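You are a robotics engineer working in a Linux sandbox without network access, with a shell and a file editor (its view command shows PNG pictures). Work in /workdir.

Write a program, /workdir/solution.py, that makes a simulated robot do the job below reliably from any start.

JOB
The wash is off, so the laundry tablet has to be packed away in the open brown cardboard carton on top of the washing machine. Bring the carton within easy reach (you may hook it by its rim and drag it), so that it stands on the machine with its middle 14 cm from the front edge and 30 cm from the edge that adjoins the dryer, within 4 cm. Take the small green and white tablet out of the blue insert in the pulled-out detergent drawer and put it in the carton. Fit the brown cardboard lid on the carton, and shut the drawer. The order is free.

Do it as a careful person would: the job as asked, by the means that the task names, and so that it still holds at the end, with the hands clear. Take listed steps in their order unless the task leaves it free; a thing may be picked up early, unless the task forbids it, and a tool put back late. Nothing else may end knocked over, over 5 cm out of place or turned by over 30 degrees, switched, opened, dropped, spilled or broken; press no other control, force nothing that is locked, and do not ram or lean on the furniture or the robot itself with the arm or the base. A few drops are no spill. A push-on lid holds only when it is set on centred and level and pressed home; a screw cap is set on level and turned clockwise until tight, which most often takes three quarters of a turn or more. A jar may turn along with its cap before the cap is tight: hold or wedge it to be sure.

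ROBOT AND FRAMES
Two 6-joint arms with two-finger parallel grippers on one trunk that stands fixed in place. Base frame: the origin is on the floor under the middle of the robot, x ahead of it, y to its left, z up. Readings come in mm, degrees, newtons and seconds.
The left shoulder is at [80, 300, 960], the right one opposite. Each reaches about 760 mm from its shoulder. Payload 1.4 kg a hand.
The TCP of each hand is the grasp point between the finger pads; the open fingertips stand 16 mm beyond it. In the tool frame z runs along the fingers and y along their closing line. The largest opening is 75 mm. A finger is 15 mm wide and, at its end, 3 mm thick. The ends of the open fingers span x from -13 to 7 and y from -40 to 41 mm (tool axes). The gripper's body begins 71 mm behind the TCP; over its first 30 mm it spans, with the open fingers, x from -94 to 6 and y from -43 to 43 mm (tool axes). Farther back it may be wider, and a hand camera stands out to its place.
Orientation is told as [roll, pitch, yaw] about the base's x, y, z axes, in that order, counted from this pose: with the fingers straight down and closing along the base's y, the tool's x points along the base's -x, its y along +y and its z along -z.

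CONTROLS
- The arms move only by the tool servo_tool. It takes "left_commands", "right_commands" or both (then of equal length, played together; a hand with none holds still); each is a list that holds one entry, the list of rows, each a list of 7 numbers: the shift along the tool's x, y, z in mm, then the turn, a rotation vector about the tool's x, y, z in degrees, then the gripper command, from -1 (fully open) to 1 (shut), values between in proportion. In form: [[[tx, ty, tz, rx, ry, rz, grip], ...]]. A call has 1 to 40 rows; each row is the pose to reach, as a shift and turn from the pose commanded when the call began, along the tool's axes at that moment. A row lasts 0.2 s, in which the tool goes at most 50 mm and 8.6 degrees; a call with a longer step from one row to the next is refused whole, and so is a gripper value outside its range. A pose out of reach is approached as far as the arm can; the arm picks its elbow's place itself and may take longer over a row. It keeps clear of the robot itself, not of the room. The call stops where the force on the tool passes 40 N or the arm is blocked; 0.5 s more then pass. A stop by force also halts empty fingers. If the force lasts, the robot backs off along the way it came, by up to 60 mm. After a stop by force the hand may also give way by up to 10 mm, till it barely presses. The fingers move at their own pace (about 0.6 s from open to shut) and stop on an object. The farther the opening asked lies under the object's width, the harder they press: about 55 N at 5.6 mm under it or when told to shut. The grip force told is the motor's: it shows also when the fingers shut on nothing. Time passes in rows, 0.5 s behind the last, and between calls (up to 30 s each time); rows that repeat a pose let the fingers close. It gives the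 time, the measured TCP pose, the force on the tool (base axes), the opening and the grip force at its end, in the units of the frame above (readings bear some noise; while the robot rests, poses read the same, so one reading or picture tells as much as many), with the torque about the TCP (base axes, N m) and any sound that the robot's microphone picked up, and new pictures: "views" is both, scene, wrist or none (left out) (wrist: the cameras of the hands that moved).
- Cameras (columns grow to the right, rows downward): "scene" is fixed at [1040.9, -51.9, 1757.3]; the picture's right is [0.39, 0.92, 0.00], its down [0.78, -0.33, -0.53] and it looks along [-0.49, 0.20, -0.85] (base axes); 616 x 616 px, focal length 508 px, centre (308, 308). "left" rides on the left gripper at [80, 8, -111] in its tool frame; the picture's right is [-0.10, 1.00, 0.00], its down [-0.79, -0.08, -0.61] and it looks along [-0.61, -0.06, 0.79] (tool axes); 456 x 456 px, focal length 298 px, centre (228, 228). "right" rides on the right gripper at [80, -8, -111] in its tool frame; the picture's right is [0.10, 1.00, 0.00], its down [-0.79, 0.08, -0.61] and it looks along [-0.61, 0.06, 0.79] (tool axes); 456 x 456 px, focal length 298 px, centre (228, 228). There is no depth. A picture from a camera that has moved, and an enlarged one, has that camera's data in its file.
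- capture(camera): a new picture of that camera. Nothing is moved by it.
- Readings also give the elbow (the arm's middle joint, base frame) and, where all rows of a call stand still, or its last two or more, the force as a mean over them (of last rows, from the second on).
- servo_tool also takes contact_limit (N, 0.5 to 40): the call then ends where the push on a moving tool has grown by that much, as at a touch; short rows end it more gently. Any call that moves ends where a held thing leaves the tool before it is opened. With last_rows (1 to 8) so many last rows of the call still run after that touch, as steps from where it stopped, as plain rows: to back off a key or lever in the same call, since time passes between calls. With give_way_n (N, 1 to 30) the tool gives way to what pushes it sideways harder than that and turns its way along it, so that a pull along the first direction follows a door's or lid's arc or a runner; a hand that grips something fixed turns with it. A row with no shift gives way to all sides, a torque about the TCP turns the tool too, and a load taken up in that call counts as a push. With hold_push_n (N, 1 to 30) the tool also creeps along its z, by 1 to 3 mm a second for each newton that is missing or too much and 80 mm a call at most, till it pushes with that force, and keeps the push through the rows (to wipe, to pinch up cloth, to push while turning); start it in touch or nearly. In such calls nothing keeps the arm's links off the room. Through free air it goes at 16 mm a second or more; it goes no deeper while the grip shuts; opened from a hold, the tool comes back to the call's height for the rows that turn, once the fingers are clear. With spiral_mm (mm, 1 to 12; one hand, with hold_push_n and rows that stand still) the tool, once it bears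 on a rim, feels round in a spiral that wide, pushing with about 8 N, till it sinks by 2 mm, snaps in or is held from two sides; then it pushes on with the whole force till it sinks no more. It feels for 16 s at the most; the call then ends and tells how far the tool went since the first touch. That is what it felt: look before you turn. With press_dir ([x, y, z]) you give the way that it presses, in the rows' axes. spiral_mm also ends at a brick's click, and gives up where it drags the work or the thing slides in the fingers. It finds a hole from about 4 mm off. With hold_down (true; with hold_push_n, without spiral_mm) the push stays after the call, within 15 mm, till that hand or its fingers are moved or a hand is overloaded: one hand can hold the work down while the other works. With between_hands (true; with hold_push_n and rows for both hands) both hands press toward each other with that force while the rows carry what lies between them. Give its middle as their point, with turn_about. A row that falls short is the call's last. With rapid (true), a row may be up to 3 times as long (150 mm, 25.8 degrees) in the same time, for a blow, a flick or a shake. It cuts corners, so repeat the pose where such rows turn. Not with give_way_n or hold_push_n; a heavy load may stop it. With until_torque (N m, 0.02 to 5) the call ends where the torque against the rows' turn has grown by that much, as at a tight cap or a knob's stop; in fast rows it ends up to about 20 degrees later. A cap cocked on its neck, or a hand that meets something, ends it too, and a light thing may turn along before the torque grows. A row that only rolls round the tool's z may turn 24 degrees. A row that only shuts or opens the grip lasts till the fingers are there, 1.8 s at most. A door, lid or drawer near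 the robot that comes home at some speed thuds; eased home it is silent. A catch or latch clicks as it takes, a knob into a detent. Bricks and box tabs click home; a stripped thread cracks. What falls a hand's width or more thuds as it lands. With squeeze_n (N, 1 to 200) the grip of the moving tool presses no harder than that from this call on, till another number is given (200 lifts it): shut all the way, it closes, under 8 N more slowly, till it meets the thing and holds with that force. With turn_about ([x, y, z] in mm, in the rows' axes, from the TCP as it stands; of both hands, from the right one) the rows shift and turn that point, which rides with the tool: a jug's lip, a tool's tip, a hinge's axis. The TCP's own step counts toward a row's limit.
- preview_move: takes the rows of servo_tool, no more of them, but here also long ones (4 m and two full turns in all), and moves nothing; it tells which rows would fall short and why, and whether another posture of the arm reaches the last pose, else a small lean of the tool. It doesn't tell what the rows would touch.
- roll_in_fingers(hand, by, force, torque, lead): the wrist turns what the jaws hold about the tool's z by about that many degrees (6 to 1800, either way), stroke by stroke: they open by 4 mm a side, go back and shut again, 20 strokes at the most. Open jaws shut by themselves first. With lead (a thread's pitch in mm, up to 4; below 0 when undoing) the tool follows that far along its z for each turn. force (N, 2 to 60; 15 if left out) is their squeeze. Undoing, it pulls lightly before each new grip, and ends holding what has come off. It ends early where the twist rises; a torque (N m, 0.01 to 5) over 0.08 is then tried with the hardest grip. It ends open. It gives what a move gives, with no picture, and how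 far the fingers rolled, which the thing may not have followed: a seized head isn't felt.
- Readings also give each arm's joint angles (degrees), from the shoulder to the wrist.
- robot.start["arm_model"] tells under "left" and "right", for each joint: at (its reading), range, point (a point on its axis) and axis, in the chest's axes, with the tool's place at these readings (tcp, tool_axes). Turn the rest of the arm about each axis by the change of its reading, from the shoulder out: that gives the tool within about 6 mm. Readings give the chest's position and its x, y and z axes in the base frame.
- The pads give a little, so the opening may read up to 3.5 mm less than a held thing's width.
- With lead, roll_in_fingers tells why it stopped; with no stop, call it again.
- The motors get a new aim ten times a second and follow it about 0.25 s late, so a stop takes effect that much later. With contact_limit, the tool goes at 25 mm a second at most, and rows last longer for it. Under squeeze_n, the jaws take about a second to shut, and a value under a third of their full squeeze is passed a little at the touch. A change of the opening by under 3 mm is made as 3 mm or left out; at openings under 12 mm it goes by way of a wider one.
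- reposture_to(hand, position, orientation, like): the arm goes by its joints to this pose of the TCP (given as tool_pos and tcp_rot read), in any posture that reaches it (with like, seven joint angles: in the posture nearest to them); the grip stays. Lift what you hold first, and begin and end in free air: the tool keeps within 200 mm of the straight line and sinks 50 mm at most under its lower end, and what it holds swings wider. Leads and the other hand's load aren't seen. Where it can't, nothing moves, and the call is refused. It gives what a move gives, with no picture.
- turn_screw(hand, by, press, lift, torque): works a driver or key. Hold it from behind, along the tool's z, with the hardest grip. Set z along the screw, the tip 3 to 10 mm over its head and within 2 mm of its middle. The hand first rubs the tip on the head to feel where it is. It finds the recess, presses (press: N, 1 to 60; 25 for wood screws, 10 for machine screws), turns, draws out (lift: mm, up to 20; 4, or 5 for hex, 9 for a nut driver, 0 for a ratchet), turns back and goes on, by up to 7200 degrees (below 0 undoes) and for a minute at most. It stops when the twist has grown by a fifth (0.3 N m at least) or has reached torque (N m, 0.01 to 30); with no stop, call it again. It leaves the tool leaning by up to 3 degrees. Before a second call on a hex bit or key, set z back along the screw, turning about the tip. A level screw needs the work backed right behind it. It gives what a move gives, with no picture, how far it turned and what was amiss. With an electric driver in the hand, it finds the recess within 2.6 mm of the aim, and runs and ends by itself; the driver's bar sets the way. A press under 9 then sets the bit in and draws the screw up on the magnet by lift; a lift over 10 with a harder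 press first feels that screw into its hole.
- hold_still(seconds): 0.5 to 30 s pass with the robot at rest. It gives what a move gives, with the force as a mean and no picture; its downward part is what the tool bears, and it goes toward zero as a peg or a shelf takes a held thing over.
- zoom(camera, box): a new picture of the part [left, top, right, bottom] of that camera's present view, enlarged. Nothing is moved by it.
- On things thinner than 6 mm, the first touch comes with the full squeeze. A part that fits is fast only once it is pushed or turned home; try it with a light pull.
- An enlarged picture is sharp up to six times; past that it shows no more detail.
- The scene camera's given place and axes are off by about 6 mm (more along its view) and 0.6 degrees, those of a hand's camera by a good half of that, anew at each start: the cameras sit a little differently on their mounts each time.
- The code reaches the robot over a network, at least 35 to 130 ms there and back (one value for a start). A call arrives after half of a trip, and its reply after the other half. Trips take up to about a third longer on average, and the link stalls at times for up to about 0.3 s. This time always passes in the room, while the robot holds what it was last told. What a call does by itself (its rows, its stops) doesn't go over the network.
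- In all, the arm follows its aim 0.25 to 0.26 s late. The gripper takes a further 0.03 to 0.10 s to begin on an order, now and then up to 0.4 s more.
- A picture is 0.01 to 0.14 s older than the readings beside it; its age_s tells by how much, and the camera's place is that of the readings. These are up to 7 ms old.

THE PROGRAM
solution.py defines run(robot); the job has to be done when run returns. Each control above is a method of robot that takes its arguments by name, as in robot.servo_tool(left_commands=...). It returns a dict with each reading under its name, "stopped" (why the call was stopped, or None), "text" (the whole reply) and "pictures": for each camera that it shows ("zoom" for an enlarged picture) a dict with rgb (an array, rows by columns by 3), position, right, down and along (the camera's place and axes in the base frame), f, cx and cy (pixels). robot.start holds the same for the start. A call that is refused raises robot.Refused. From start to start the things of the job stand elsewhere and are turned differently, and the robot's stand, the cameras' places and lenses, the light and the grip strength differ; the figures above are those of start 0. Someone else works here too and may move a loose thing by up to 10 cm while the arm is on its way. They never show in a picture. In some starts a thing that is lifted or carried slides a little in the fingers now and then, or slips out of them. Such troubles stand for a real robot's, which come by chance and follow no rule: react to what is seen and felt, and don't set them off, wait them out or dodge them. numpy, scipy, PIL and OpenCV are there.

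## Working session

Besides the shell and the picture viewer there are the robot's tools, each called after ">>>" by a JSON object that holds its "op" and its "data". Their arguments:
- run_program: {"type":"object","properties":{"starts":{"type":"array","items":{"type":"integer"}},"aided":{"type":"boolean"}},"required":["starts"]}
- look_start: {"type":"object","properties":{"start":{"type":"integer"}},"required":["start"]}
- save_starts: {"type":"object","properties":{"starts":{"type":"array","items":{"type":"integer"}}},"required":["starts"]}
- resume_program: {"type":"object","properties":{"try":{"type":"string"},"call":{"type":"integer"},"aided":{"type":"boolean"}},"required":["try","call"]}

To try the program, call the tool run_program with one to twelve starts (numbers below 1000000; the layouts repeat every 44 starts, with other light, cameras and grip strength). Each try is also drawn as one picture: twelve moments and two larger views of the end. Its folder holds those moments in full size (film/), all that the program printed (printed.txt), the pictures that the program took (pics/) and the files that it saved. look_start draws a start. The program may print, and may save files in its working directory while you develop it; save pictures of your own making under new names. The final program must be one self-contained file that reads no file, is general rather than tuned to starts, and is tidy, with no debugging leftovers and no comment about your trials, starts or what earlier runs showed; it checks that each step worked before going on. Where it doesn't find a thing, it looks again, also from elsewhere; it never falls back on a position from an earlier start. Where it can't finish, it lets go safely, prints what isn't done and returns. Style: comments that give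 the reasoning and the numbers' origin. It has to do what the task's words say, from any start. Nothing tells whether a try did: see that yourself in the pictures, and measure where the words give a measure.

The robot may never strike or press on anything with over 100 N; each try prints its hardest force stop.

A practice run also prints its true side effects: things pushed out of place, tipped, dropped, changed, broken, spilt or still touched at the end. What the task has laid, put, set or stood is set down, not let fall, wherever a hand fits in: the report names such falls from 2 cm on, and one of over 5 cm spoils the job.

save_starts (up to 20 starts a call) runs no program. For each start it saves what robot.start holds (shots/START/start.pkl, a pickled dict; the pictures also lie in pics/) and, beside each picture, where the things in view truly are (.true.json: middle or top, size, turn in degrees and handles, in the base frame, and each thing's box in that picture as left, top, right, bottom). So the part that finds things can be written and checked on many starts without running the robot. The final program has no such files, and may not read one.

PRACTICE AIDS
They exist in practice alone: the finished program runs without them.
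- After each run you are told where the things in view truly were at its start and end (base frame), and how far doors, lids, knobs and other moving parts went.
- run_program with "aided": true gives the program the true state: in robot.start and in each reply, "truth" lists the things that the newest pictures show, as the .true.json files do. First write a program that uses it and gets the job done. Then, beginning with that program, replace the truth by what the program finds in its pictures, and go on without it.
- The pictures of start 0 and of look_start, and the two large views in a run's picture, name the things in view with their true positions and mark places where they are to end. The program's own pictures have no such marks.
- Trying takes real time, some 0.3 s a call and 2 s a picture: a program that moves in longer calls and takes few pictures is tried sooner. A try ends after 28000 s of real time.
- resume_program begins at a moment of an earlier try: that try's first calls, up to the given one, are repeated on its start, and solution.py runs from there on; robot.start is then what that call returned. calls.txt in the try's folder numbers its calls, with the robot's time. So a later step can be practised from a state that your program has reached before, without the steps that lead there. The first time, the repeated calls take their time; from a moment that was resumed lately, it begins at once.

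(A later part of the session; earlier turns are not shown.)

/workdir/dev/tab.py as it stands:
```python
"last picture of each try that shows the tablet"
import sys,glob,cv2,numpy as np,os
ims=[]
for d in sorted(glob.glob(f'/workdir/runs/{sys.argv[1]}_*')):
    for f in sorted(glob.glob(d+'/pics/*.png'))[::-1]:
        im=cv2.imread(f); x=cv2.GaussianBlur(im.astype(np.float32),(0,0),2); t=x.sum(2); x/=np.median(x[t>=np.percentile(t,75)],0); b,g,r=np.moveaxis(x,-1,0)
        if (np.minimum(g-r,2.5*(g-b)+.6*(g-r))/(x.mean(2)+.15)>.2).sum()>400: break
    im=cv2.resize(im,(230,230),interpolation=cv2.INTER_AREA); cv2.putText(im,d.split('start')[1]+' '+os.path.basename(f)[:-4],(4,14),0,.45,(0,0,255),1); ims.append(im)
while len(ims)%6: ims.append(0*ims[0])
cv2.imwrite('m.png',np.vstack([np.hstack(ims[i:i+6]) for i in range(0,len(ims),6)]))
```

>>> {"op": "run_program", "data": {"starts": [524,525,526,527,528,529,530,531,532,533,534,535]}}

```text
start 524: the program ran to its end; ended at 272 s after 206 calls; force stops 0; side effects: none; picture: runs/070_start524/film.png
truly, at the start (base frame, mm): keepsake box middle [758.0, 370.0, 898.0], turned 42.0 degrees; washing machine top top [690.0, 260.0, 850.0], turned -90.0 degrees; laundry tablet middle [504.0, -58.0, 754.0], turned -90.0 degrees; keepsake box lid middle [483.0, 342.0, 862.0], turned -78.0 degrees; washing machine detergent drawer middle [504.0, -83.0, 763.0], slid to 170.0 (shut 0.0, open 170.0); detergent insert middle [504.0, -58.0, 766.0], turned 0.0 degrees; washing machine programme dial middle [682.0, 19.0, 779.0], turned to 0.0 degrees (shut 0.0, open 300.0)
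truly, at the end (base frame, mm): keepsake box middle [679.0, 196.0, 898.0], turned 86.0 degrees; keepsake box lid middle [680.0, 197.0, 936.0], turned -94.0 degrees; washing machine detergent drawer middle [504.0, 87.0, 763.0], slid to 0.0 (shut 0.0, open 170.0)
truly, parts that move: washing machine detergent drawer slides from 0 (shut) to 170 (open) mm: 170 at the start, 0 to 170 on the way, 0 at the end; washing machine programme dial turns from 0 (shut) to 300 (open) degrees: 0 at the start, 0 to 0 on the way, 0 at the end; washing machine start key slides from 0 (shut) to 2 (open) mm: -0 at the start, -0 to -0 on the way, -0 at the end; washing machine power key slides from 0 (shut) to 2 (open) mm: -0 at the start, -0 to -0 on the way, -0 at the end; washing machine door turns from 0 (shut) to 125 (open) degrees: 0 at the start, 0 to 0 on the way, 0 at the end
Done.

start 525: the program ran to its end; ended at 309 s after 249 calls; force stops 0; side effects: none; picture: runs/070_start525/film.png
truly, at the start (base frame, mm): keepsake box middle [734.0, 314.0, 898.0], turned -97.0 degrees; washing machine top top [690.0, 210.0, 850.0], turned -90.0 degrees; laundry tablet middle [504.0, -108.0, 754.0], turned -90.0 degrees; keepsake box lid middle [523.0, 265.0, 862.0], turned -98.0 degrees; washing machine detergent drawer middle [504.0, -133.0, 763.0], slid to 170.0 (shut 0.0, open 170.0); detergent insert middle [504.0, -108.0, 766.0], turned 0.0 degrees; washing machine programme dial middle [682.0, -31.0, 779.0], turned to 0.0 degrees (shut 0.0, open 300.0)
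truly, at the end (base frame, mm): keepsake box middle [674.0, 145.0, 898.0], turned -158.0 degrees; washing machine top top [690.0, 210.0, 850.0], turned -90.0 degrees; keepsake box lid middle [675.0, 145.0, 936.0], turned -158.0 degrees; washing machine detergent drawer middle [504.0, 37.0, 763.0], slid to 0.0 (shut 0.0, open 170.0)
truly, parts that move: washing machine detergent drawer slides from 0 (shut) to 170 (open) mm: 170 at the start, -0 to 170 on the way, 0 at the end; washing machine programme dial turns from 0 (shut) to 300 (open) degrees: 0 at the start, 0 to 0 on the way, 0 at the end; washing machine start key slides from 0 (shut) to 2 (open) mm: -0 at the start, -0 to -0 on the way, -0 at the end; washing machine power key slides from 0 (shut) to 2 (open) mm: -0 at the start, -0 to -0 on the way, -0 at the end; washing machine door turns from 0 (shut) to 125 (open) degrees: 0 at the start, 0 to 0 on the way, 0 at the end
Done.

start 526: the program ran to its end; ended at 296 s after 220 calls; force stops 0; side effects: none; picture: runs/070_start526/film.png
truly, at the start (base frame, mm): keepsake box middle [781.0, 365.0, 898.0], turned 129.0 degrees; washing machine top top [640.0, 310.0, 850.0], turned -90.0 degrees; laundry tablet middle [454.0, -8.0, 754.0], turned -90.0 degrees; keepsake box lid middle [467.0, 371.0, 862.0], turned -38.0 degrees; washing machine detergent drawer middle [454.0, -33.0, 763.0], slid to 170.0 (shut 0.0, open 170.0); detergent insert middle [454.0, -8.0, 766.0], turned 0.0 degrees; washing machine programme dial middle [632.0, 69.0, 779.0], turned to 0.0 degrees (shut 0.0, open 300.0)
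truly, at the end (base frame, mm): keepsake box middle [641.0, 219.0, 898.0], turned 130.0 degrees; washing machine top top [640.0, 310.0, 850.0], turned -90.0 degrees; keepsake box lid middle [643.0, 220.0, 936.0], turned -50.0 degrees; washing machine detergent drawer middle [454.0, 137.0, 763.0], slid to -0.0 (shut 0.0, open 170.0)
truly, parts that move: washing machine detergent drawer slides from 0 (shut) to 170 (open) mm: 170 at the start, -0 to 170 on the way, -0 at the end; washing machine programme dial turns from 0 (shut) to 300 (open) degrees: 0 at the start, 0 to 0 on the way, 0 at the end; washing machine start key slides from 0 (shut) to 2 (open) mm: -0 at the start, -0 to -0 on the way, -0 at the end; washing machine power key slides from 0 (shut) to 2 (open) mm: -0 at the start, -0 to -0 on the way, -0 at the end; washing machine door turns from 0 (shut) to 125 (open) degrees: 0 at the start, 0 to 0 on the way, 0 at the end
Done.

start 527: the program ran to its end; ended at 297 s after 225 calls; force stops 0; side effects: none; picture: runs/070_start527/film.png
truly, at the start (base frame, mm): keepsake box middle [735.0, 449.0, 898.0], turned 51.0 degrees; washing machine top top [640.0, 310.0, 850.0], turned -90.0 degrees; laundry tablet middle [454.0, -8.0, 754.0], turned -90.0 degrees; keepsake box lid middle [442.0, 432.0, 862.0], turned -22.0 degrees; washing machine detergent drawer middle [454.0, -33.0, 763.0], slid to 170.0 (shut 0.0, open 170.0); detergent insert middle [454.0, -8.0, 766.0], turned 0.0 degrees
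truly, at the end (base frame, mm): keepsake box middle [649.0, 239.0, 898.0], turned -21.0 degrees; washing machine top top [640.0, 310.0, 850.0], turned -90.0 degrees; keepsake box lid middle [647.0, 240.0, 936.0], turned -21.0 degrees
truly, parts that move: washing machine detergent drawer slides from 0 (shut) to 170 (open) mm: 170 at the start, -0 to 170 on the way, -0 at the end; washing machine start key slides from 0 (shut) to 2 (open) mm: -0 at the start, -0 to -0 on the way, -0 at the end; washing machine power key slides from 0 (shut) to 2 (open) mm: -0 at the start, -0 to -0 on the way, -0 at the end; washing machine door turns from 0 (shut) to 125 (open) degrees: 0 at the start, 0 to 0 on the way, 0 at the end
Done.

start 528: the program ran to its end; ended at 283 s after 219 calls; force stops 0; side effects: none; picture: runs/070_start528/film.png
truly, at the start (base frame, mm): keepsake box middle [744.0, 394.0, 898.0], turned -14.0 degrees; washing machine top top [590.0, 260.0, 850.0], turned -90.0 degrees; laundry tablet middle [404.0, -58.0, 754.0], turned -90.0 degrees; keepsake box lid middle [388.0, 355.0, 862.0], turned -89.0 degrees; washing machine detergent drawer middle [404.0, -83.0, 763.0], slid to 170.0 (shut 0.0, open 170.0); detergent insert middle [404.0, -58.0, 766.0], turned 0.0 degrees; washing machine programme dial middle [582.0, 19.0, 779.0], turned to 0.0 degrees (shut 0.0, open 300.0); laundry soap bar middle [810.0, 206.0, 864.0], turned -90.0 degrees; washing machine start key middle [777.0, 27.0, 775.0], slid to -0.0 (shut 0.0, open 2.0); washing machine power key middle [832.0, 27.0, 775.0], slid to -0.0 (shut 0.0, open 2.0)
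truly, at the end (base frame, mm): keepsake box middle [586.0, 194.0, 898.0], turned -90.0 degrees; keepsake box lid middle [586.0, 195.0, 936.0], turned -90.0 degrees; washing machine detergent drawer middle [404.0, 87.0, 763.0], slid to -0.0 (shut 0.0, open 170.0)
truly, parts that move: washing machine detergent drawer slides from 0 (shut) to 170 (open) mm: 170 at the start, 0 to 170 on the way, -0 at the end; washing machine programme dial turns from 0 (shut) to 300 (open) degrees: 0 at the start, 0 to 0 on the way, 0 at the end; washing machine start key slides from 0 (shut) to 2 (open) mm: -0 at the start, -0 to -0 on the way, -0 at the end; washing machine power key slides from 0 (shut) to 2 (open) mm: -0 at the start, -0 to -0 on the way, -0 at the end; washing machine door turns from 0 (shut) to 125 (open) degrees: 0 at the start, 0 to 0 on the way, 0 at the end
Done.

start 529: the program ran to its end; ended at 304 s after 238 calls; force stops 0; side effects: none; picture: runs/070_start529/film.png
truly, at the start (base frame, mm): keepsake box middle [743.0, 327.0, 898.0], turned 96.0 degrees; washing machine top top [640.0, 310.0, 850.0], turned -90.0 degrees; laundry tablet middle [454.0, -8.0, 754.0], turned -90.0 degrees; keepsake box lid middle [467.0, 380.0, 862.0], turned -34.0 degrees; washing machine detergent drawer middle [454.0, -33.0, 763.0], slid to 170.0 (shut 0.0, open 170.0); detergent insert middle [454.0, -8.0, 766.0], turned 0.0 degrees; washing machine programme dial middle [632.0, 69.0, 779.0], turned to 0.0 degrees (shut 0.0, open 300.0)
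truly, at the end (base frame, mm): keepsake box middle [639.0, 223.0, 898.0], turned 128.0 degrees; keepsake box lid middle [639.0, 223.0, 936.0], turned -51.0 degrees; washing machine detergent drawer middle [454.0, 137.0, 763.0], slid to 0.0 (shut 0.0, open 170.0)
truly, parts that move: washing machine detergent drawer slides from 0 (shut) to 170 (open) mm: 170 at the start, -0 to 170 on the way, 0 at the end; washing machine programme dial turns from 0 (shut) to 300 (open) degrees: 0 at the start, 0 to 0 on the way, 0 at the end; washing machine start key slides from 0 (shut) to 2 (open) mm: -0 at the start, -0 to -0 on the way, -0 at the end; washing machine power key slides from 0 (shut) to 2 (open) mm: -0 at the start, -0 to -0 on the way, -0 at the end; washing machine door turns from 0 (shut) to 125 (open) degrees: 0 at the start, 0 to 0 on the way, 0 at the end
Done.

start 530: the program ran to its end; ended at 280 s after 210 calls; force stops 0; side effects: none; picture: runs/070_start530/film.png
truly, at the start (base frame, mm): keepsake box middle [775.0, 249.0, 898.0], turned 143.0 degrees; washing machine top top [740.0, 210.0, 850.0], turned -90.0 degrees; laundry tablet middle [554.0, -108.0, 754.0], turned -90.0 degrees; keepsake box lid middle [519.0, 307.0, 862.0], turned 105.0 degrees; washing machine detergent drawer middle [554.0, -133.0, 763.0], slid to 170.0 (shut 0.0, open 170.0); detergent insert middle [554.0, -108.0, 766.0], turned 0.0 degrees; washing machine programme dial middle [732.0, -31.0, 779.0], turned to 0.0 degrees (shut 0.0, open 300.0)
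truly, at the end (base frame, mm): keepsake box middle [740.0, 121.0, 898.0], turned 113.0 degrees; washing machine top top [740.0, 210.0, 850.0], turned -90.0 degrees; keepsake box lid middle [740.0, 123.0, 936.0], turned 114.0 degrees; washing machine detergent drawer middle [554.0, 37.0, 763.0], slid to -0.0 (shut 0.0, open 170.0)
truly, parts that move: washing machine detergent drawer slides from 0 (shut) to 170 (open) mm: 170 at the start, -0 to 170 on the way, -0 at the end; washing machine programme dial turns from 0 (shut) to 300 (open) degrees: 0 at the start, 0 to 0 on the way, 0 at the end; washing machine start key slides from 0 (shut) to 2 (open) mm: -0 at the start, -0 to -0 on the way, -0 at the end; washing machine power key slides from 0 (shut) to 2 (open) mm: -0 at the start, -0 to -0 on the way, -0 at the end; washing machine drum turns from 0 (shut) to 360 (open) degrees: 0 at the start, 0 to 0 on the way, 0 at the end; washing machine door turns from 0 (shut) to 125 (open) degrees: 0 at the start, 0 to 0 on the way, 0 at the end
Done.

start 531: the program ran to its end; ended at 295 s after 231 calls; force stops 0; side effects: none; picture: runs/070_start531/film.png
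truly, at the start (base frame, mm): keepsake box middle [672.0, 358.0, 898.0], turned 8.0 degrees; washing machine top top [590.0, 260.0, 850.0], turned -90.0 degrees; laundry tablet middle [404.0, -58.0, 754.0], turned -90.0 degrees; keepsake box lid middle [392.0, 199.0, 862.0], turned 73.0 degrees; washing machine detergent drawer middle [404.0, -83.0, 763.0], slid to 170.0 (shut 0.0, open 170.0); detergent insert middle [404.0, -58.0, 766.0], turned 0.0 degrees; washing machine programme dial middle [582.0, 19.0, 779.0], turned to 0.0 degrees (shut 0.0, open 300.0)
truly, at the end (base frame, mm): keepsake box middle [603.0, 179.0, 898.0], turned 74.0 degrees; keepsake box lid middle [605.0, 181.0, 936.0], turned 74.0 degrees; washing machine detergent drawer middle [404.0, 87.0, 763.0], slid to -0.0 (shut 0.0, open 170.0)
truly, parts that move: washing machine detergent drawer slides from 0 (shut) to 170 (open) mm: 170 at the start, -0 to 170 on the way, -0 at the end; washing machine programme dial turns from 0 (shut) to 300 (open) degrees: 0 at the start, 0 to 0 on the way, 0 at the end; washing machine door turns from 0 (shut) to 125 (open) degrees: 0 at the start, 0 to 0 on the way, 0 at the end; washing machine start key slides from 0 (shut) to 2 (open) mm: -0 at the start, -0 to -0 on the way, -0 at the end; washing machine power key slides from 0 (shut) to 2 (open) mm: -0 at the start, -0 to -0 on the way, -0 at the end
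Done.

start 532: the program ran to its end; ended at 285 s after 216 calls; force stops 0; side effects: none; picture: runs/070_start532/film.png
truly, at the start (base frame, mm): keepsake box middle [715.0, 324.0, 898.0], turned -65.0 degrees; washing machine top top [690.0, 260.0, 850.0], turned -90.0 degrees; laundry tablet middle [504.0, -58.0, 754.0], turned -90.0 degrees; keepsake box lid middle [496.0, 405.0, 862.0], turned -97.0 degrees; washing machine detergent drawer middle [504.0, -83.0, 763.0], slid to 170.0 (shut 0.0, open 170.0); detergent insert middle [504.0, -58.0, 766.0], turned 0.0 degrees; washing machine programme dial middle [682.0, 19.0, 779.0], turned to 0.0 degrees (shut 0.0, open 300.0)
truly, at the end (base frame, mm): keepsake box middle [684.0, 185.0, 898.0], turned -97.0 degrees; keepsake box lid middle [685.0, 186.0, 936.0], turned -97.0 degrees; washing machine detergent drawer middle [504.0, 87.0, 763.0], slid to -0.0 (shut 0.0, open 170.0)
truly, parts that move: washing machine detergent drawer slides from 0 (shut) to 170 (open) mm: 170 at the start, -0 to 170 on the way, -0 at the end; washing machine programme dial turns from 0 (shut) to 300 (open) degrees: 0 at the start, 0 to 0 on the way, 0 at the end; washing machine start key slides from 0 (shut) to 2 (open) mm: -0 at the start, -0 to -0 on the way, -0 at the end; washing machine door turns from 0 (shut) to 125 (open) degrees: 0 at the start, 0 to 0 on the way, 0 at the end; washing machine power key slides from 0 (shut) to 2 (open) mm: -0 at the start, -0 to -0 on the way, -0 at the end
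Done.

start 533: the program ran to its end; ended at 312 s after 242 calls; force stops 1, the hardest at 40 N; side effects: none; picture: runs/070_start533/film.png
truly, at the start (base frame, mm): keepsake box middle [740.0, -496.0, 898.0], turned -141.0 degrees; washing machine top top [686.0, -318.0, 850.0], turned 135.0 degrees; laundry tablet middle [593.0, 38.0, 754.0], turned 135.0 degrees; keepsake box lid middle [874.0, -246.0, 862.0], turned 175.0 degrees; washing machine detergent drawer middle [575.0, 56.0, 763.0], slid to 170.0 (shut 0.0, open 170.0); tumble dryer programme dial middle [170.0, -464.0, 779.0], turned to 0.0 degrees (shut 0.0, open 210.0); laundry soap bar middle [493.0, -436.0, 864.0], turned 135.0 degrees; tumble dryer start key middle [-35.0, -682.0, 775.0], slid to -0.0 (shut 0.0, open 2.0); washing machine power key middle [350.0, -325.0, 775.0], slid to -0.0 (shut 0.0, open 2.0); detergent insert middle [593.0, 38.0, 766.0], turned -135.0 degrees; washing machine start key middle [389.0, -286.0, 775.0], slid to -0.0 (shut 0.0, open 2.0); tumble dryer cord middle [569.0, -769.0, 781.0]; tumble dryer door middle [74.0, -550.0, 510.0], turned to 0.0 degrees (shut 0.0, open 125.0); tumble dryer plug middle [583.0, -781.0, 1080.0], turned -135.0 degrees; washing machine cord middle [648.0, -703.0, 777.0]
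truly, at the end (base frame, mm): keepsake box middle [638.0, -235.0, 898.0], turned 173.0 degrees; washing machine top top [686.0, -318.0, 850.0], turned 135.0 degrees; keepsake box lid middle [639.0, -234.0, 936.0], turned 173.0 degrees; washing machine detergent drawer middle [695.0, -64.0, 763.0], slid to 0.0 (shut 0.0, open 170.0); laundry soap bar middle [493.0, -436.0, 864.0], turned 135.0 degrees
truly, parts that move: washing machine detergent drawer slides from 0 (shut) to 170 (open) mm: 170 at the start, -0 to 170 on the way, 0 at the end; tumble dryer programme dial turns from 0 (shut) to 210 (open) degrees: 0 at the start, 0 to 0 on the way, 0 at the end; tumble dryer start key slides from 0 (shut) to 2 (open) mm: -0 at the start, -0 to -0 on the way, -0 at the end; washing machine power key slides from 0 (shut) to 2 (open) mm: -0 at the start, -0 to -0 on the way, -0 at the end; washing machine start key slides from 0 (shut) to 2 (open) mm: -0 at the start, -0 to -0 on the way, -0 at the end; tumble dryer door turns from 0 (shut) to 125 (open) degrees: 0 at the start, 0 to 0 on the way, 0 at the end; washing machine programme dial turns from 0 (shut) to 300 (open) degrees: 0 at the start, 0 to 0 on the way, 0 at the end; washing machine drum turns from 0 (shut) to 360 (open) degrees: 0 at the start, 0 to 0 on the way, 0 at the end
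Done.

start 534: the program ran to its end; ended at 304 s after 230 calls; force stops 0; side effects: none; picture: runs/070_start534/film.png
truly, at the start (base frame, mm): keepsake box middle [732.0, 395.0, 898.0], turned -19.0 degrees; washing machine top top [590.0, 260.0, 850.0], turned -90.0 degrees; laundry tablet middle [404.0, -58.0, 754.0], turned -90.0 degrees; keepsake box lid middle [411.0, 251.0, 862.0], turned 13.0 degrees; washing machine detergent drawer middle [404.0, -83.0, 763.0], slid to 170.0 (shut 0.0, open 170.0); detergent insert middle [404.0, -58.0, 766.0], turned 0.0 degrees; washing machine programme dial middle [582.0, 19.0, 779.0], turned to 0.0 degrees (shut 0.0, open 300.0)
truly, at the end (base frame, mm): keepsake box middle [587.0, 196.0, 898.0], turned -82.0 degrees; keepsake box lid middle [588.0, 197.0, 936.0], turned -82.0 degrees; washing machine detergent drawer middle [404.0, 87.0, 763.0], slid to -0.0 (shut 0.0, open 170.0)
truly, parts that move: washing machine detergent drawer slides from 0 (shut) to 170 (open) mm: 170 at the start, -0 to 170 on the way, -0 at the end; washing machine programme dial turns from 0 (shut) to 300 (open) degrees: 0 at the start, 0 to 0 on the way, 0 at the end; washing machine start key slides from 0 (shut) to 2 (open) mm: -0 at the start, -0 to -0 on the way, -0 at the end; washing machine power key slides from 0 (shut) to 2 (open) mm: -0 at the start, -0 to -0 on the way, -0 at the end; washing machine door turns from 0 (shut) to 125 (open) degrees: 0 at the start, 0 to 0 on the way, 0 at the end
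Done.

start 535: the program ran to its end; ended at 332 s after 250 calls; force stops 0; side effects: none; picture: runs/070_start535/film.png
truly, at the start (base frame, mm): keepsake box middle [746.0, 403.0, 898.0], turned 6.0 degrees; washing machine top top [640.0, 310.0, 850.0], turned -90.0 degrees; laundry tablet middle [454.0, -8.0, 754.0], turned -90.0 degrees; keepsake box lid middle [440.0, 443.0, 862.0], turned 61.0 degrees; washing machine detergent drawer middle [454.0, -33.0, 763.0], slid to 170.0 (shut 0.0, open 170.0); detergent insert middle [454.0, -8.0, 766.0], turned 0.0 degrees; washing machine programme dial middle [632.0, 69.0, 779.0], turned to 0.0 degrees (shut 0.0, open 300.0); laundry soap bar middle [818.0, 210.0, 864.0], turned -90.0 degrees
truly, at the end (base frame, mm): keepsake box middle [631.0, 235.0, 898.0], turned 9.0 degrees; keepsake box lid middle [633.0, 234.0, 936.0], turned 9.0 degrees; washing machine detergent drawer middle [454.0, 137.0, 763.0], slid to 0.0 (shut 0.0, open 170.0)
truly, parts that move: washing machine detergent drawer slides from 0 (shut) to 170 (open) mm: 170 at the start, 0 to 170 on the way, 0 at the end; washing machine programme dial turns from 0 (shut) to 300 (open) degrees: 0 at the start, 0 to 0 on the way, 0 at the end; washing machine start key slides from 0 (shut) to 2 (open) mm: -0 at the start, -0 to -0 on the way, -0 at the end; washing machine power key slides from 0 (shut) to 2 (open) mm: -0 at the start, -0 to -0 on the way, -0 at the end; washing machine door turns from 0 (shut) to 125 (open) degrees: 0 at the start, 0 to 0 on the way, 0 at the end
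Done.
```

```bash
cd /workdir/dev; OMP_NUM_THREADS=1 python3 tab.py 070; grep -n "Stopped" final.py; grep -n "def shut_drawer" -A52 ../src/70_job.py
```

```text
61:class Stopped(Setback):
794:                raise self.failure(reply["stopped"] or "the hand fell short", Stopped)
2290:            with suppress(Stopped):
438:    def shut_drawer(self, plan):
439-        """Pushes the drawer in, and on till its catch is heard or the push is firm."""
440-        arm, scene = plan.arm, self.scene
441-        inward = scene.machine[:3, 1]
442-        with self.visit(plan, 0, "drawer", lambda _: moved(-45 * inward) @ arm.offset(arm.pose)) as (before, *_, home):
443-            arm.reach(before)
444-            at_home = arm.offset(home)
445-            # Fingers that point along the runners are stiff, so the robot's own force stop may come first.
446-            with suppress(Stopped):
447-                reply = arm.glide(moved(-22 * inward) @ at_home, pace=9)
448-                for _ in range(30):
449-                    short = (home[:3, 3] - arm.pose[:3, 3]) @ inward
450-                    if norm(arm.force) > DRAWER_PUSH or ("heard" in reply and short < 20):
451-                        break
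452-                    # The soft arm swerves under the push, so half of that is taken out at each step.
453-                    swerve = step_between(arm.pose, home)
454-                    swerve[:3] -= (swerve[:3] @ inward) * inward
455-                    step = np.interp(norm(arm.force), (12, 28), (6, 2))
456-                    reply = arm.glide(moved(step * inward) @ nudged(arm.aim, swerve / 2), pace=4)
457-            short = (home[:3, 3] - arm.pose[:3, 3]) @ inward
458-            print("drawer", short.round(1), arm.force.round(1))
459-            arm.glide(moved(-max(short + 10, 0) * inward) @ at_home)
460-            # The readings may be 15 mm off, and after a stop the hand gives way by 10.
461-            scene.drawer_out = 0 if short < 28 else short
462-
463-    def put_lid_on(self, pick, grasp, out):
464-        arm, scene = pick.arm, self.scene
465-        self.pressed = False
466-        look, *poses = self.approach(pick, LID_GAP, "lid")
467-        arm.reach(look)
468-        gripped = self.take(arm, poses, LID[2], LID_SQUEEZE, lambda: scene.blocks(arm, lid=False),
469-                            across=-scene.lid[:3, :3] @ (out * LID), check=lambda: scene.grasp_error(grasp))
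470-        lid = scene.measure_held(pick.poses[2] @ inverse(gripped) @ arm.pose, inverse(grasp),
471-                                 others=[(scene.carton, CARTON)])
472-        lids, held = self.hold_lid_over_carton(arm, grasp, out, inverse(arm.pose) @ lid)
473-        self.lay_lid(arm, lids, held)
474-        if not scene.carton_under(lids[-1]):
475-            raise Setback("the carton has been moved from under the lid")
476-        arm.grip(WIDEST)
477-        scene.lid, arm.trail = lids[-1], []
478-        arm.glide(moved(50 * lids[-1, :3, :3] @ out) @ arm.aim, pace=8)
479-        self.end_errand()
480-
481-    def lay_lid(self, arm, lids, held):
482-        """The camera tells heights least well, so the rim's is taken from where the far skirt meets it."""
483-        carton = self.scene.carton
484-        end, side = fitting_sides(carton, lids)
485-        spot = placed(carton, [(side - end + [0, 0, 1]) * CARTON / 2 + OVERHANG * end])
486-        touch, *onward = lids[1:] @ inverse(held)
487-        arm.reach(shift(z=30) @ touch)
488-        arm.lower(touch)
489-        rise = placed(arm.pose @ inverse(touch), spot)[0, 2] - RIM - PAST_TOUCH
490-        print("dbg rise", rise.round(1))
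```

View /workdir/dev/m.png

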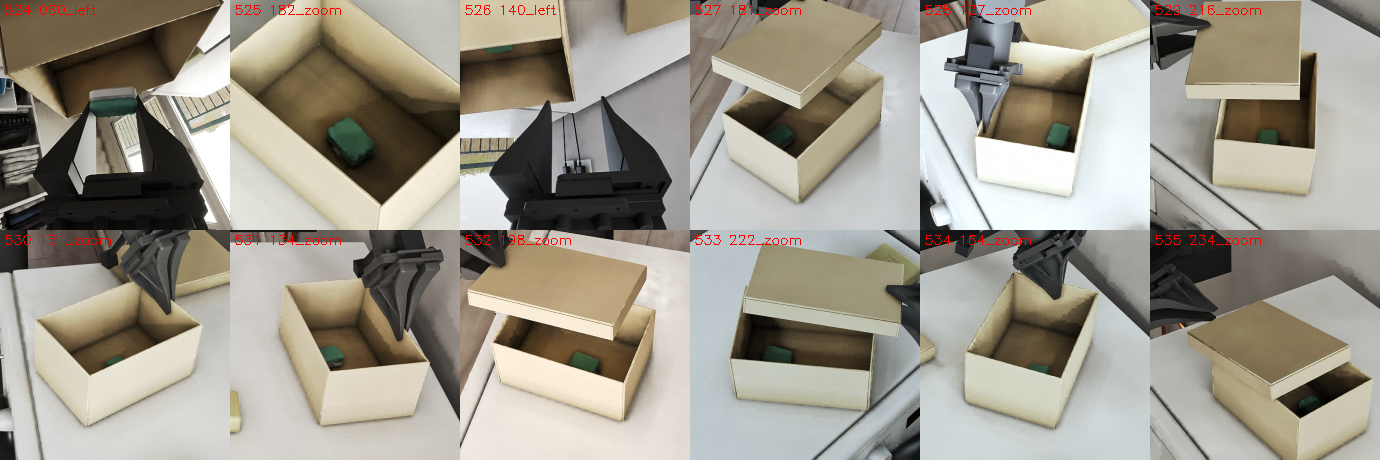

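>>> {"op": "run_program", "data": {"starts": [536,537,538,539,540,541,542,543,544,545,546,547]}}

```text
start 536: the program ran to its end; ended at 276 s after 198 calls; force stops 0; side effects: none; picture: runs/071_start536/film.png
truly, at the start (base frame, mm): keepsake box middle [609.0, 443.0, 898.0], turned -94.0 degrees; washing machine top top [640.0, 310.0, 850.0], turned -90.0 degrees; laundry tablet middle [454.0, -8.0, 754.0], turned -90.0 degrees; keepsake box lid middle [424.0, 397.0, 862.0], turned -78.0 degrees; washing machine detergent drawer middle [454.0, -33.0, 763.0], slid to 170.0 (shut 0.0, open 170.0); detergent insert middle [454.0, -8.0, 766.0], turned 0.0 degrees; washing machine programme dial middle [632.0, 69.0, 779.0], turned to 0.0 degrees (shut 0.0, open 300.0)
truly, at the end (base frame, mm): keepsake box middle [640.0, 238.0, 898.0], turned -93.0 degrees; keepsake box lid middle [641.0, 240.0, 936.0], turned -93.0 degrees; washing machine detergent drawer middle [454.0, 137.0, 763.0], slid to -0.0 (shut 0.0, open 170.0)
truly, parts that move: washing machine detergent drawer slides from 0 (shut) to 170 (open) mm: 170 at the start, -0 to 170 on the way, -0 at the end; washing machine programme dial turns from 0 (shut) to 300 (open) degrees: 0 at the start, 0 to 0 on the way, 0 at the end; washing machine door turns from 0 (shut) to 125 (open) degrees: 0 at the start, 0 to 0 on the way, 0 at the end; washing machine start key slides from 0 (shut) to 2 (open) mm: -0 at the start, -0 to -0 on the way, -0 at the end; washing machine power key slides from 0 (shut) to 2 (open) mm: -0 at the start, -0 to -0 on the way, -0 at the end
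Done.

start 537: the program ran to its end; ended at 289 s after 217 calls; force stops 0; side effects: none; picture: runs/071_start537/film.png
truly, at the start (base frame, mm): keepsake box middle [769.0, 377.0, 898.0], turned -8.0 degrees; washing machine top top [690.0, 360.0, 850.0], turned -90.0 degrees; laundry tablet middle [504.0, 42.0, 754.0], turned -90.0 degrees; keepsake box lid middle [476.0, 352.0, 862.0], turned 175.0 degrees; washing machine detergent drawer middle [504.0, 17.0, 763.0], slid to 170.0 (shut 0.0, open 170.0); detergent insert middle [504.0, 42.0, 766.0], turned 0.0 degrees; washing machine programme dial middle [682.0, 119.0, 779.0], turned to 0.0 degrees (shut 0.0, open 300.0)
truly, at the end (base frame, mm): keepsake box middle [660.0, 295.0, 898.0], turned -9.0 degrees; washing machine top top [690.0, 360.0, 850.0], turned -90.0 degrees; keepsake box lid middle [660.0, 297.0, 936.0], turned 171.0 degrees; washing machine detergent drawer middle [504.0, 187.0, 763.0], slid to 0.0 (shut 0.0, open 170.0)
truly, parts that move: washing machine detergent drawer slides from 0 (shut) to 170 (open) mm: 170 at the start, -0 to 170 on the way, 0 at the end; washing machine programme dial turns from 0 (shut) to 300 (open) degrees: 0 at the start, 0 to 0 on the way, 0 at the end; washing machine start key slides from 0 (shut) to 2 (open) mm: -0 at the start, -0 to -0 on the way, -0 at the end; washing machine power key slides from 0 (shut) to 2 (open) mm: -0 at the start, -0 to -0 on the way, -0 at the end; washing machine door turns from 0 (shut) to 125 (open) degrees: 0 at the start, 0 to 0 on the way, 0 at the end
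Setback: the finger has slipped on the lid
Done.

start 538: the program ran to its end; ended at 278 s after 204 calls; force stops 0; side effects: none; picture: runs/071_start538/film.png
truly, at the start (base frame, mm): keepsake box middle [689.0, 288.0, 898.0], turned 56.0 degrees; washing machine top top [640.0, 310.0, 850.0], turned -90.0 degrees; laundry tablet middle [454.0, -8.0, 754.0], turned -90.0 degrees; keepsake box lid middle [429.0, 412.0, 862.0], turned 74.0 degrees; washing machine detergent drawer middle [454.0, -33.0, 763.0], slid to 170.0 (shut 0.0, open 170.0); detergent insert middle [454.0, -8.0, 766.0], turned 0.0 degrees; washing machine programme dial middle [632.0, 69.0, 779.0], turned to 0.0 degrees (shut 0.0, open 300.0)
truly, at the end (base frame, mm): keepsake box middle [641.0, 228.0, 898.0], turned 57.0 degrees; keepsake box lid middle [642.0, 229.0, 936.0], turned 57.0 degrees; washing machine detergent drawer middle [454.0, 137.0, 763.0], slid to 0.0 (shut 0.0, open 170.0)
truly, parts that move: washing machine detergent drawer slides from 0 (shut) to 170 (open) mm: 170 at the start, 0 to 170 on the way, 0 at the end; washing machine programme dial turns from 0 (shut) to 300 (open) degrees: 0 at the start, 0 to 0 on the way, 0 at the end; washing machine start key slides from 0 (shut) to 2 (open) mm: -0 at the start, -0 to -0 on the way, -0 at the end; washing machine power key slides from 0 (shut) to 2 (open) mm: -0 at the start, -0 to -0 on the way, -0 at the end; washing machine door turns from 0 (shut) to 125 (open) degrees: 0 at the start, 0 to 0 on the way, 0 at the end
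Done.

start 539: the program ran to its end; ended at 311 s after 242 calls; force stops 0; side effects: none; picture: runs/071_start539/film.png
truly, at the start (base frame, mm): keepsake box middle [702.0, 428.0, 898.0], turned 163.0 degrees; washing machine top top [640.0, 310.0, 850.0], turned -90.0 degrees; laundry tablet middle [454.0, -8.0, 754.0], turned -90.0 degrees; keepsake box lid middle [463.0, 410.0, 862.0], turned -167.0 degrees; washing machine detergent drawer middle [454.0, -33.0, 763.0], slid to 170.0 (shut 0.0, open 170.0); detergent insert middle [454.0, -8.0, 766.0], turned 0.0 degrees
truly, at the end (base frame, mm): keepsake box middle [640.0, 252.0, 898.0], turned -168.0 degrees; washing machine top top [640.0, 310.0, 850.0], turned -90.0 degrees; keepsake box lid middle [641.0, 253.0, 936.0], turned -168.0 degrees; washing machine detergent drawer middle [454.0, 137.0, 763.0], slid to -0.0 (shut 0.0, open 170.0)
truly, parts that move: washing machine detergent drawer slides from 0 (shut) to 170 (open) mm: 170 at the start, -0 to 170 on the way, -0 at the end; washing machine start key slides from 0 (shut) to 2 (open) mm: -0 at the start, -0 to -0 on the way, -0 at the end; washing machine power key slides from 0 (shut) to 2 (open) mm: -0 at the start, -0 to -0 on the way, -0 at the end; washing machine door turns from 0 (shut) to 125 (open) degrees: 0 at the start, 0 to 0 on the way, 0 at the end
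Done.

start 540: the program ran to its end; ended at 249 s after 182 calls; force stops 0; side effects: none; picture: runs/071_start540/film.png
truly, at the start (base frame, mm): keepsake box middle [640.0, 379.0, 898.0], turned -146.0 degrees; washing machine top top [590.0, 260.0, 850.0], turned -90.0 degrees; laundry tablet middle [404.0, -58.0, 754.0], turned -90.0 degrees; keepsake box lid middle [384.0, 288.0, 862.0], turned 104.0 degrees; washing machine detergent drawer middle [404.0, -83.0, 763.0], slid to 170.0 (shut 0.0, open 170.0); washing machine programme dial middle [582.0, 19.0, 779.0], turned to 0.0 degrees (shut 0.0, open 300.0); detergent insert middle [404.0, -58.0, 766.0], turned 0.0 degrees; laundry soap bar middle [810.0, 134.0, 864.0], turned -90.0 degrees; washing machine start key middle [777.0, 27.0, 775.0], slid to -0.0 (shut 0.0, open 2.0); washing machine power key middle [832.0, 27.0, 775.0], slid to -0.0 (shut 0.0, open 2.0); washing machine door middle [588.0, 11.0, 510.0], turned to 0.0 degrees (shut 0.0, open 125.0)
truly, at the end (base frame, mm): keepsake box middle [579.0, 187.0, 898.0], turned -99.0 degrees; keepsake box lid middle [580.0, 188.0, 936.0], turned 81.0 degrees; washing machine detergent drawer middle [404.0, 87.0, 763.0], slid to -0.0 (shut 0.0, open 170.0)
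truly, parts that move: washing machine detergent drawer slides from 0 (shut) to 170 (open) mm: 170 at the start, -0 to 170 on the way, -0 at the end; washing machine programme dial turns from 0 (shut) to 300 (open) degrees: 0 at the start, 0 to 0 on the way, 0 at the end; washing machine start key slides from 0 (shut) to 2 (open) mm: -0 at the start, -0 to -0 on the way, -0 at the end; washing machine power key slides from 0 (shut) to 2 (open) mm: -0 at the start, -0 to -0 on the way, -0 at the end; washing machine door turns from 0 (shut) to 125 (open) degrees: 0 at the start, 0 to 0 on the way, 0 at the end
Done.

start 541: the program ran to its end; ended at 312 s after 252 calls; force stops 0; side effects: none; picture: runs/071_start541/film.png
truly, at the start (base frame, mm): keepsake box middle [758.0, 208.0, 898.0], turned 20.0 degrees; washing machine top top [690.0, 210.0, 850.0], turned -90.0 degrees; laundry tablet middle [504.0, -108.0, 754.0], turned -90.0 degrees; keepsake box lid middle [509.0, 178.0, 862.0], turned 46.0 degrees; washing machine detergent drawer middle [504.0, -133.0, 763.0], slid to 170.0 (shut 0.0, open 170.0); detergent insert middle [504.0, -108.0, 766.0], turned 0.0 degrees; washing machine programme dial middle [682.0, -31.0, 779.0], turned to 0.0 degrees (shut 0.0, open 300.0)
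truly, at the end (base frame, mm): keepsake box middle [679.0, 150.0, 898.0], turned -12.0 degrees; keepsake box lid middle [680.0, 150.0, 936.0], turned -12.0 degrees; washing machine detergent drawer middle [504.0, 37.0, 763.0], slid to -0.0 (shut 0.0, open 170.0)
truly, parts that move: washing machine detergent drawer slides from 0 (shut) to 170 (open) mm: 170 at the start, -0 to 170 on the way, -0 at the end; washing machine programme dial turns from 0 (shut) to 300 (open) degrees: 0 at the start, 0 to 0 on the way, 0 at the end; washing machine start key slides from 0 (shut) to 2 (open) mm: -0 at the start, -0 to -0 on the way, -0 at the end; washing machine power key slides from 0 (shut) to 2 (open) mm: -0 at the start, -0 to -0 on the way, -0 at the end; washing machine door turns from 0 (shut) to 125 (open) degrees: 0 at the start, 0 to 0 on the way, 0 at the end
Done.

start 542: the program ran to its end; ended at 85 s after 101 calls; force stops 0; side effects: none; picture: runs/071_start542/film.png
truly, at the start (base frame, mm): keepsake box middle [615.0, -346.0, 898.0], turned -158.0 degrees; washing machine top top [686.0, -318.0, 850.0], turned 135.0 degrees; laundry tablet middle [593.0, 38.0, 754.0], turned 135.0 degrees; keepsake box lid middle [741.0, -141.0, 862.0], turned 161.0 degrees; washing machine detergent drawer middle [575.0, 56.0, 763.0], slid to 170.0 (shut 0.0, open 170.0); laundry soap bar middle [400.0, -343.0, 864.0], turned 135.0 degrees; washing machine power key middle [350.0, -325.0, 775.0], slid to -0.0 (shut 0.0, open 2.0); washing machine start key middle [389.0, -286.0, 775.0], slid to -0.0 (shut 0.0, open 2.0); detergent insert middle [593.0, 38.0, 766.0], turned -135.0 degrees
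truly, at the end (base frame, mm): keepsake box middle [615.0, -346.0, 898.0], turned -158.0 degrees; washing machine top top [686.0, -318.0, 850.0], turned 135.0 degrees; laundry tablet middle [593.0, 38.0, 754.0], turned 135.0 degrees; keepsake box lid middle [722.0, -69.0, 862.0], turned 150.0 degrees; washing machine detergent drawer middle [575.0, 56.0, 763.0], slid to 170.0 (shut 0.0, open 170.0); laundry soap bar middle [400.0, -343.0, 864.0], turned 135.0 degrees
truly, parts that move: washing machine detergent drawer slides from 0 (shut) to 170 (open) mm: 170 at the start, 170 to 170 on the way, 170 at the end; washing machine power key slides from 0 (shut) to 2 (open) mm: -0 at the start, -0 to -0 on the way, -0 at the end; washing machine start key slides from 0 (shut) to 2 (open) mm: -0 at the start, -0 to -0 on the way, -0 at the end; washing machine door turns from 0 (shut) to 125 (open) degrees: 0 at the start, 0 to 0 on the way, 0 at the end
Setback: the finger has slipped on the lid
Setback: neither hand can reach the tablet
Setback: neither hand can reach the tablet
Setback: neither hand can reach the tablet
Setback: neither hand can reach the tablet
Setback: neither hand can reach the tablet
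Setback: neither hand can reach the tablet
Setback: neither hand can reach the tablet
Setback: neither hand can reach the tablet
Setback: neither hand can reach the tablet
Setback: neither hand can reach the tablet
Setback: neither hand can reach the tablet
Setback: neither hand can reach the tablet
Setback: neither hand can reach the tablet
Not done: the tablet isn't in the carton; the drawer isn't shut; the lid isn't home; the carton isn't in its place

start 543: the program ran to its end; ended at 338 s after 262 calls; force stops 0; side effects: none; picture: runs/071_start543/film.png
truly, at the start (base frame, mm): keepsake box middle [588.0, -461.0, 898.0], turned 132.0 degrees; washing machine top top [686.0, -318.0, 850.0], turned 135.0 degrees; laundry tablet middle [593.0, 38.0, 754.0], turned 135.0 degrees; keepsake box lid middle [718.0, -112.0, 862.0], turned 103.0 degrees; washing machine detergent drawer middle [575.0, 56.0, 763.0], slid to 170.0 (shut 0.0, open 170.0); laundry soap bar middle [403.0, -346.0, 864.0], turned 135.0 degrees; detergent insert middle [593.0, 38.0, 766.0], turned -135.0 degrees; tumble dryer cord middle [569.0, -769.0, 781.0]; tumble dryer plug middle [583.0, -781.0, 1080.0], turned -135.0 degrees; washing machine cord middle [648.0, -703.0, 777.0]
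truly, at the end (base frame, mm): keepsake box middle [635.0, -259.0, 898.0], turned 174.0 degrees; washing machine top top [686.0, -318.0, 850.0], turned 135.0 degrees; keepsake box lid middle [637.0, -258.0, 936.0], turned -6.0 degrees; washing machine detergent drawer middle [695.0, -64.0, 763.0], slid to 0.0 (shut 0.0, open 170.0); laundry soap bar middle [403.0, -346.0, 864.0], turned 135.0 degrees
truly, parts that move: washing machine detergent drawer slides from 0 (shut) to 170 (open) mm: 170 at the start, -0 to 170 on the way, 0 at the end; washing machine door turns from 0 (shut) to 125 (open) degrees: 0 at the start, 0 to 0 on the way, 0 at the end; washing machine programme dial turns from 0 (shut) to 300 (open) degrees: 0 at the start, 0 to 0 on the way, 0 at the end
Done.

start 544: the program ran to its end; ended at 293 s after 228 calls; force stops 0; side effects: none; picture: runs/071_start544/film.png
truly, at the start (base frame, mm): keepsake box middle [783.0, 331.0, 898.0], turned -178.0 degrees; washing machine top top [640.0, 210.0, 850.0], turned -90.0 degrees; laundry tablet middle [454.0, -108.0, 754.0], turned -90.0 degrees; keepsake box lid middle [467.0, 133.0, 862.0], turned -136.0 degrees; washing machine detergent drawer middle [454.0, -133.0, 763.0], slid to 170.0 (shut 0.0, open 170.0); detergent insert middle [454.0, -108.0, 766.0], turned 0.0 degrees; washing machine programme dial middle [632.0, -31.0, 779.0], turned to 0.0 degrees (shut 0.0, open 300.0)
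truly, at the end (base frame, mm): keepsake box middle [626.0, 110.0, 898.0], turned -176.0 degrees; washing machine top top [640.0, 210.0, 850.0], turned -90.0 degrees; keepsake box lid middle [626.0, 110.0, 936.0], turned -176.0 degrees; washing machine detergent drawer middle [454.0, 37.0, 763.0], slid to -0.0 (shut 0.0, open 170.0)
truly, parts that move: washing machine detergent drawer slides from 0 (shut) to 170 (open) mm: 170 at the start, -0 to 170 on the way, -0 at the end; washing machine programme dial turns from 0 (shut) to 300 (open) degrees: 0 at the start, 0 to 0 on the way, 0 at the end; washing machine door turns from 0 (shut) to 125 (open) degrees: 0 at the start, 0 to 0 on the way, 0 at the end; washing machine start key slides from 0 (shut) to 2 (open) mm: -0 at the start, -0 to -0 on the way, -0 at the end; washing machine power key slides from 0 (shut) to 2 (open) mm: -0 at the start, -0 to -0 on the way, -0 at the end
Setback: the lid has been moved
Done.

start 545: the program ran to its end; ended at 289 s after 217 calls; force stops 0; side effects: none; picture: runs/071_start545/film.png
truly, at the start (base frame, mm): keepsake box middle [714.0, 377.0, 898.0], turned 9.0 degrees; washing machine top top [640.0, 210.0, 850.0], turned -90.0 degrees; laundry tablet middle [454.0, -108.0, 754.0], turned -90.0 degrees; keepsake box lid middle [494.0, 332.0, 862.0], turned 96.0 degrees; washing machine detergent drawer middle [454.0, -133.0, 763.0], slid to 170.0 (shut 0.0, open 170.0); detergent insert middle [454.0, -108.0, 766.0], turned 0.0 degrees; washing machine programme dial middle [632.0, -31.0, 779.0], turned to 0.0 degrees (shut 0.0, open 300.0)
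truly, at the end (base frame, mm): keepsake box middle [625.0, 154.0, 898.0], turned 21.0 degrees; keepsake box lid middle [624.0, 155.0, 936.0], turned 21.0 degrees; washing machine detergent drawer middle [454.0, 37.0, 763.0], slid to -0.0 (shut 0.0, open 170.0)
truly, parts that move: washing machine detergent drawer slides from 0 (shut) to 170 (open) mm: 170 at the start, -0 to 170 on the way, -0 at the end; washing machine programme dial turns from 0 (shut) to 300 (open) degrees: 0 at the start, 0 to 0 on the way, 0 at the end; washing machine door turns from 0 (shut) to 125 (open) degrees: 0 at the start, 0 to 0 on the way, 0 at the end; washing machine start key slides from 0 (shut) to 2 (open) mm: -0 at the start, -0 to -0 on the way, -0 at the end; washing machine power key slides from 0 (shut) to 2 (open) mm: -0 at the start, -0 to -0 on the way, -0 at the end
Done.

start 546: the program ran to its end; ended at 242 s after 182 calls; force stops 0; side effects: none; picture: runs/071_start546/film.png
truly, at the start (base frame, mm): keepsake box middle [660.0, 563.0, 898.0], turned 127.0 degrees; washing machine top top [590.0, 460.0, 850.0], turned -90.0 degrees; laundry tablet middle [404.0, 142.0, 754.0], turned -90.0 degrees; keepsake box lid middle [384.0, 515.0, 862.0], turned 84.0 degrees; washing machine detergent drawer middle [404.0, 117.0, 763.0], slid to 170.0 (shut 0.0, open 170.0)
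truly, at the end (base frame, mm): keepsake box middle [594.0, 382.0, 898.0], turned 99.0 degrees; keepsake box lid middle [595.0, 383.0, 936.0], turned 99.0 degrees; washing machine detergent drawer middle [404.0, 287.0, 763.0], slid to 0.0 (shut 0.0, open 170.0); folded t-shirt middle [374.0, -804.0, 1109.0], turned 179.0 degrees; folded t-shirt middle [384.0, -806.0, 1165.0], turned 179.0 degrees; folded t-shirt middle [375.0, -802.0, 1221.0], turned -179.0 degrees; folded t-shirt middle [381.0, -808.0, 1193.0], turned 179.0 degrees; folded t-shirt middle [383.0, -805.0, 1081.0], turned 180.0 degrees; folded t-shirt middle [382.0, -814.0, 1137.0], turned -180.0 degrees
truly, parts that move: washing machine detergent drawer slides from 0 (shut) to 170 (open) mm: 170 at the start, 0 to 170 on the way, 0 at the end; washing machine programme dial turns from 0 (shut) to 300 (open) degrees: 0 at the start, 0 to 0 on the way, 0 at the end; washing machine start key slides from 0 (shut) to 2 (open) mm: -0 at the start, -0 to -0 on the way, -0 at the end; washing machine power key slides from 0 (shut) to 2 (open) mm: -0 at the start, -0 to -0 on the way, -0 at the end; washing machine door turns from 0 (shut) to 125 (open) degrees: 0 at the start, 0 to 0 on the way, 0 at the end
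Done.

start 547: the program ran to its end; ended at 249 s after 198 calls; force stops 0; side effects: none; picture: runs/071_start547/film.png
truly, at the start (base frame, mm): keepsake box middle [669.0, 567.0, 898.0], turned 147.0 degrees; washing machine top top [590.0, 460.0, 850.0], turned -90.0 degrees; laundry tablet middle [404.0, 142.0, 754.0], turned -90.0 degrees; keepsake box lid middle [375.0, 565.0, 862.0], turned -73.0 degrees; washing machine detergent drawer middle [404.0, 117.0, 763.0], slid to 170.0 (shut 0.0, open 170.0)
truly, at the end (base frame, mm): keepsake box middle [580.0, 381.0, 898.0], turned 89.0 degrees; keepsake box lid middle [580.0, 382.0, 936.0], turned -91.0 degrees; washing machine detergent drawer middle [404.0, 287.0, 763.0], slid to 0.0 (shut 0.0, open 170.0); folded t-shirt middle [375.0, -802.0, 1221.0], turned -179.0 degrees; folded t-shirt middle [384.0, -806.0, 1165.0], turned 179.0 degrees; folded t-shirt middle [374.0, -804.0, 1109.0], turned 179.0 degrees; folded t-shirt middle [381.0, -808.0, 1193.0], turned 179.0 degrees; folded t-shirt middle [382.0, -814.0, 1137.0], turned -180.0 degrees; folded t-shirt middle [383.0, -805.0, 1081.0], turned 180.0 degrees
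truly, parts that move: washing machine detergent drawer slides from 0 (shut) to 170 (open) mm: 170 at the start, -0 to 170 on the way, 0 at the end; washing machine programme dial turns from 0 (shut) to 300 (open) degrees: 0 at the start, 0 to 0 on the way, 0 at the end; washing machine start key slides from 0 (shut) to 2 (open) mm: -0 at the start, -0 to -0 on the way, -0 at the end; washing machine power key slides from 0 (shut) to 2 (open) mm: -0 at the start, -0 to -0 on the way, -0 at the end; washing machine door turns from 0 (shut) to 125 (open) degrees: 0 at the start, 0 to 0 on the way, 0 at the end
Done.
```

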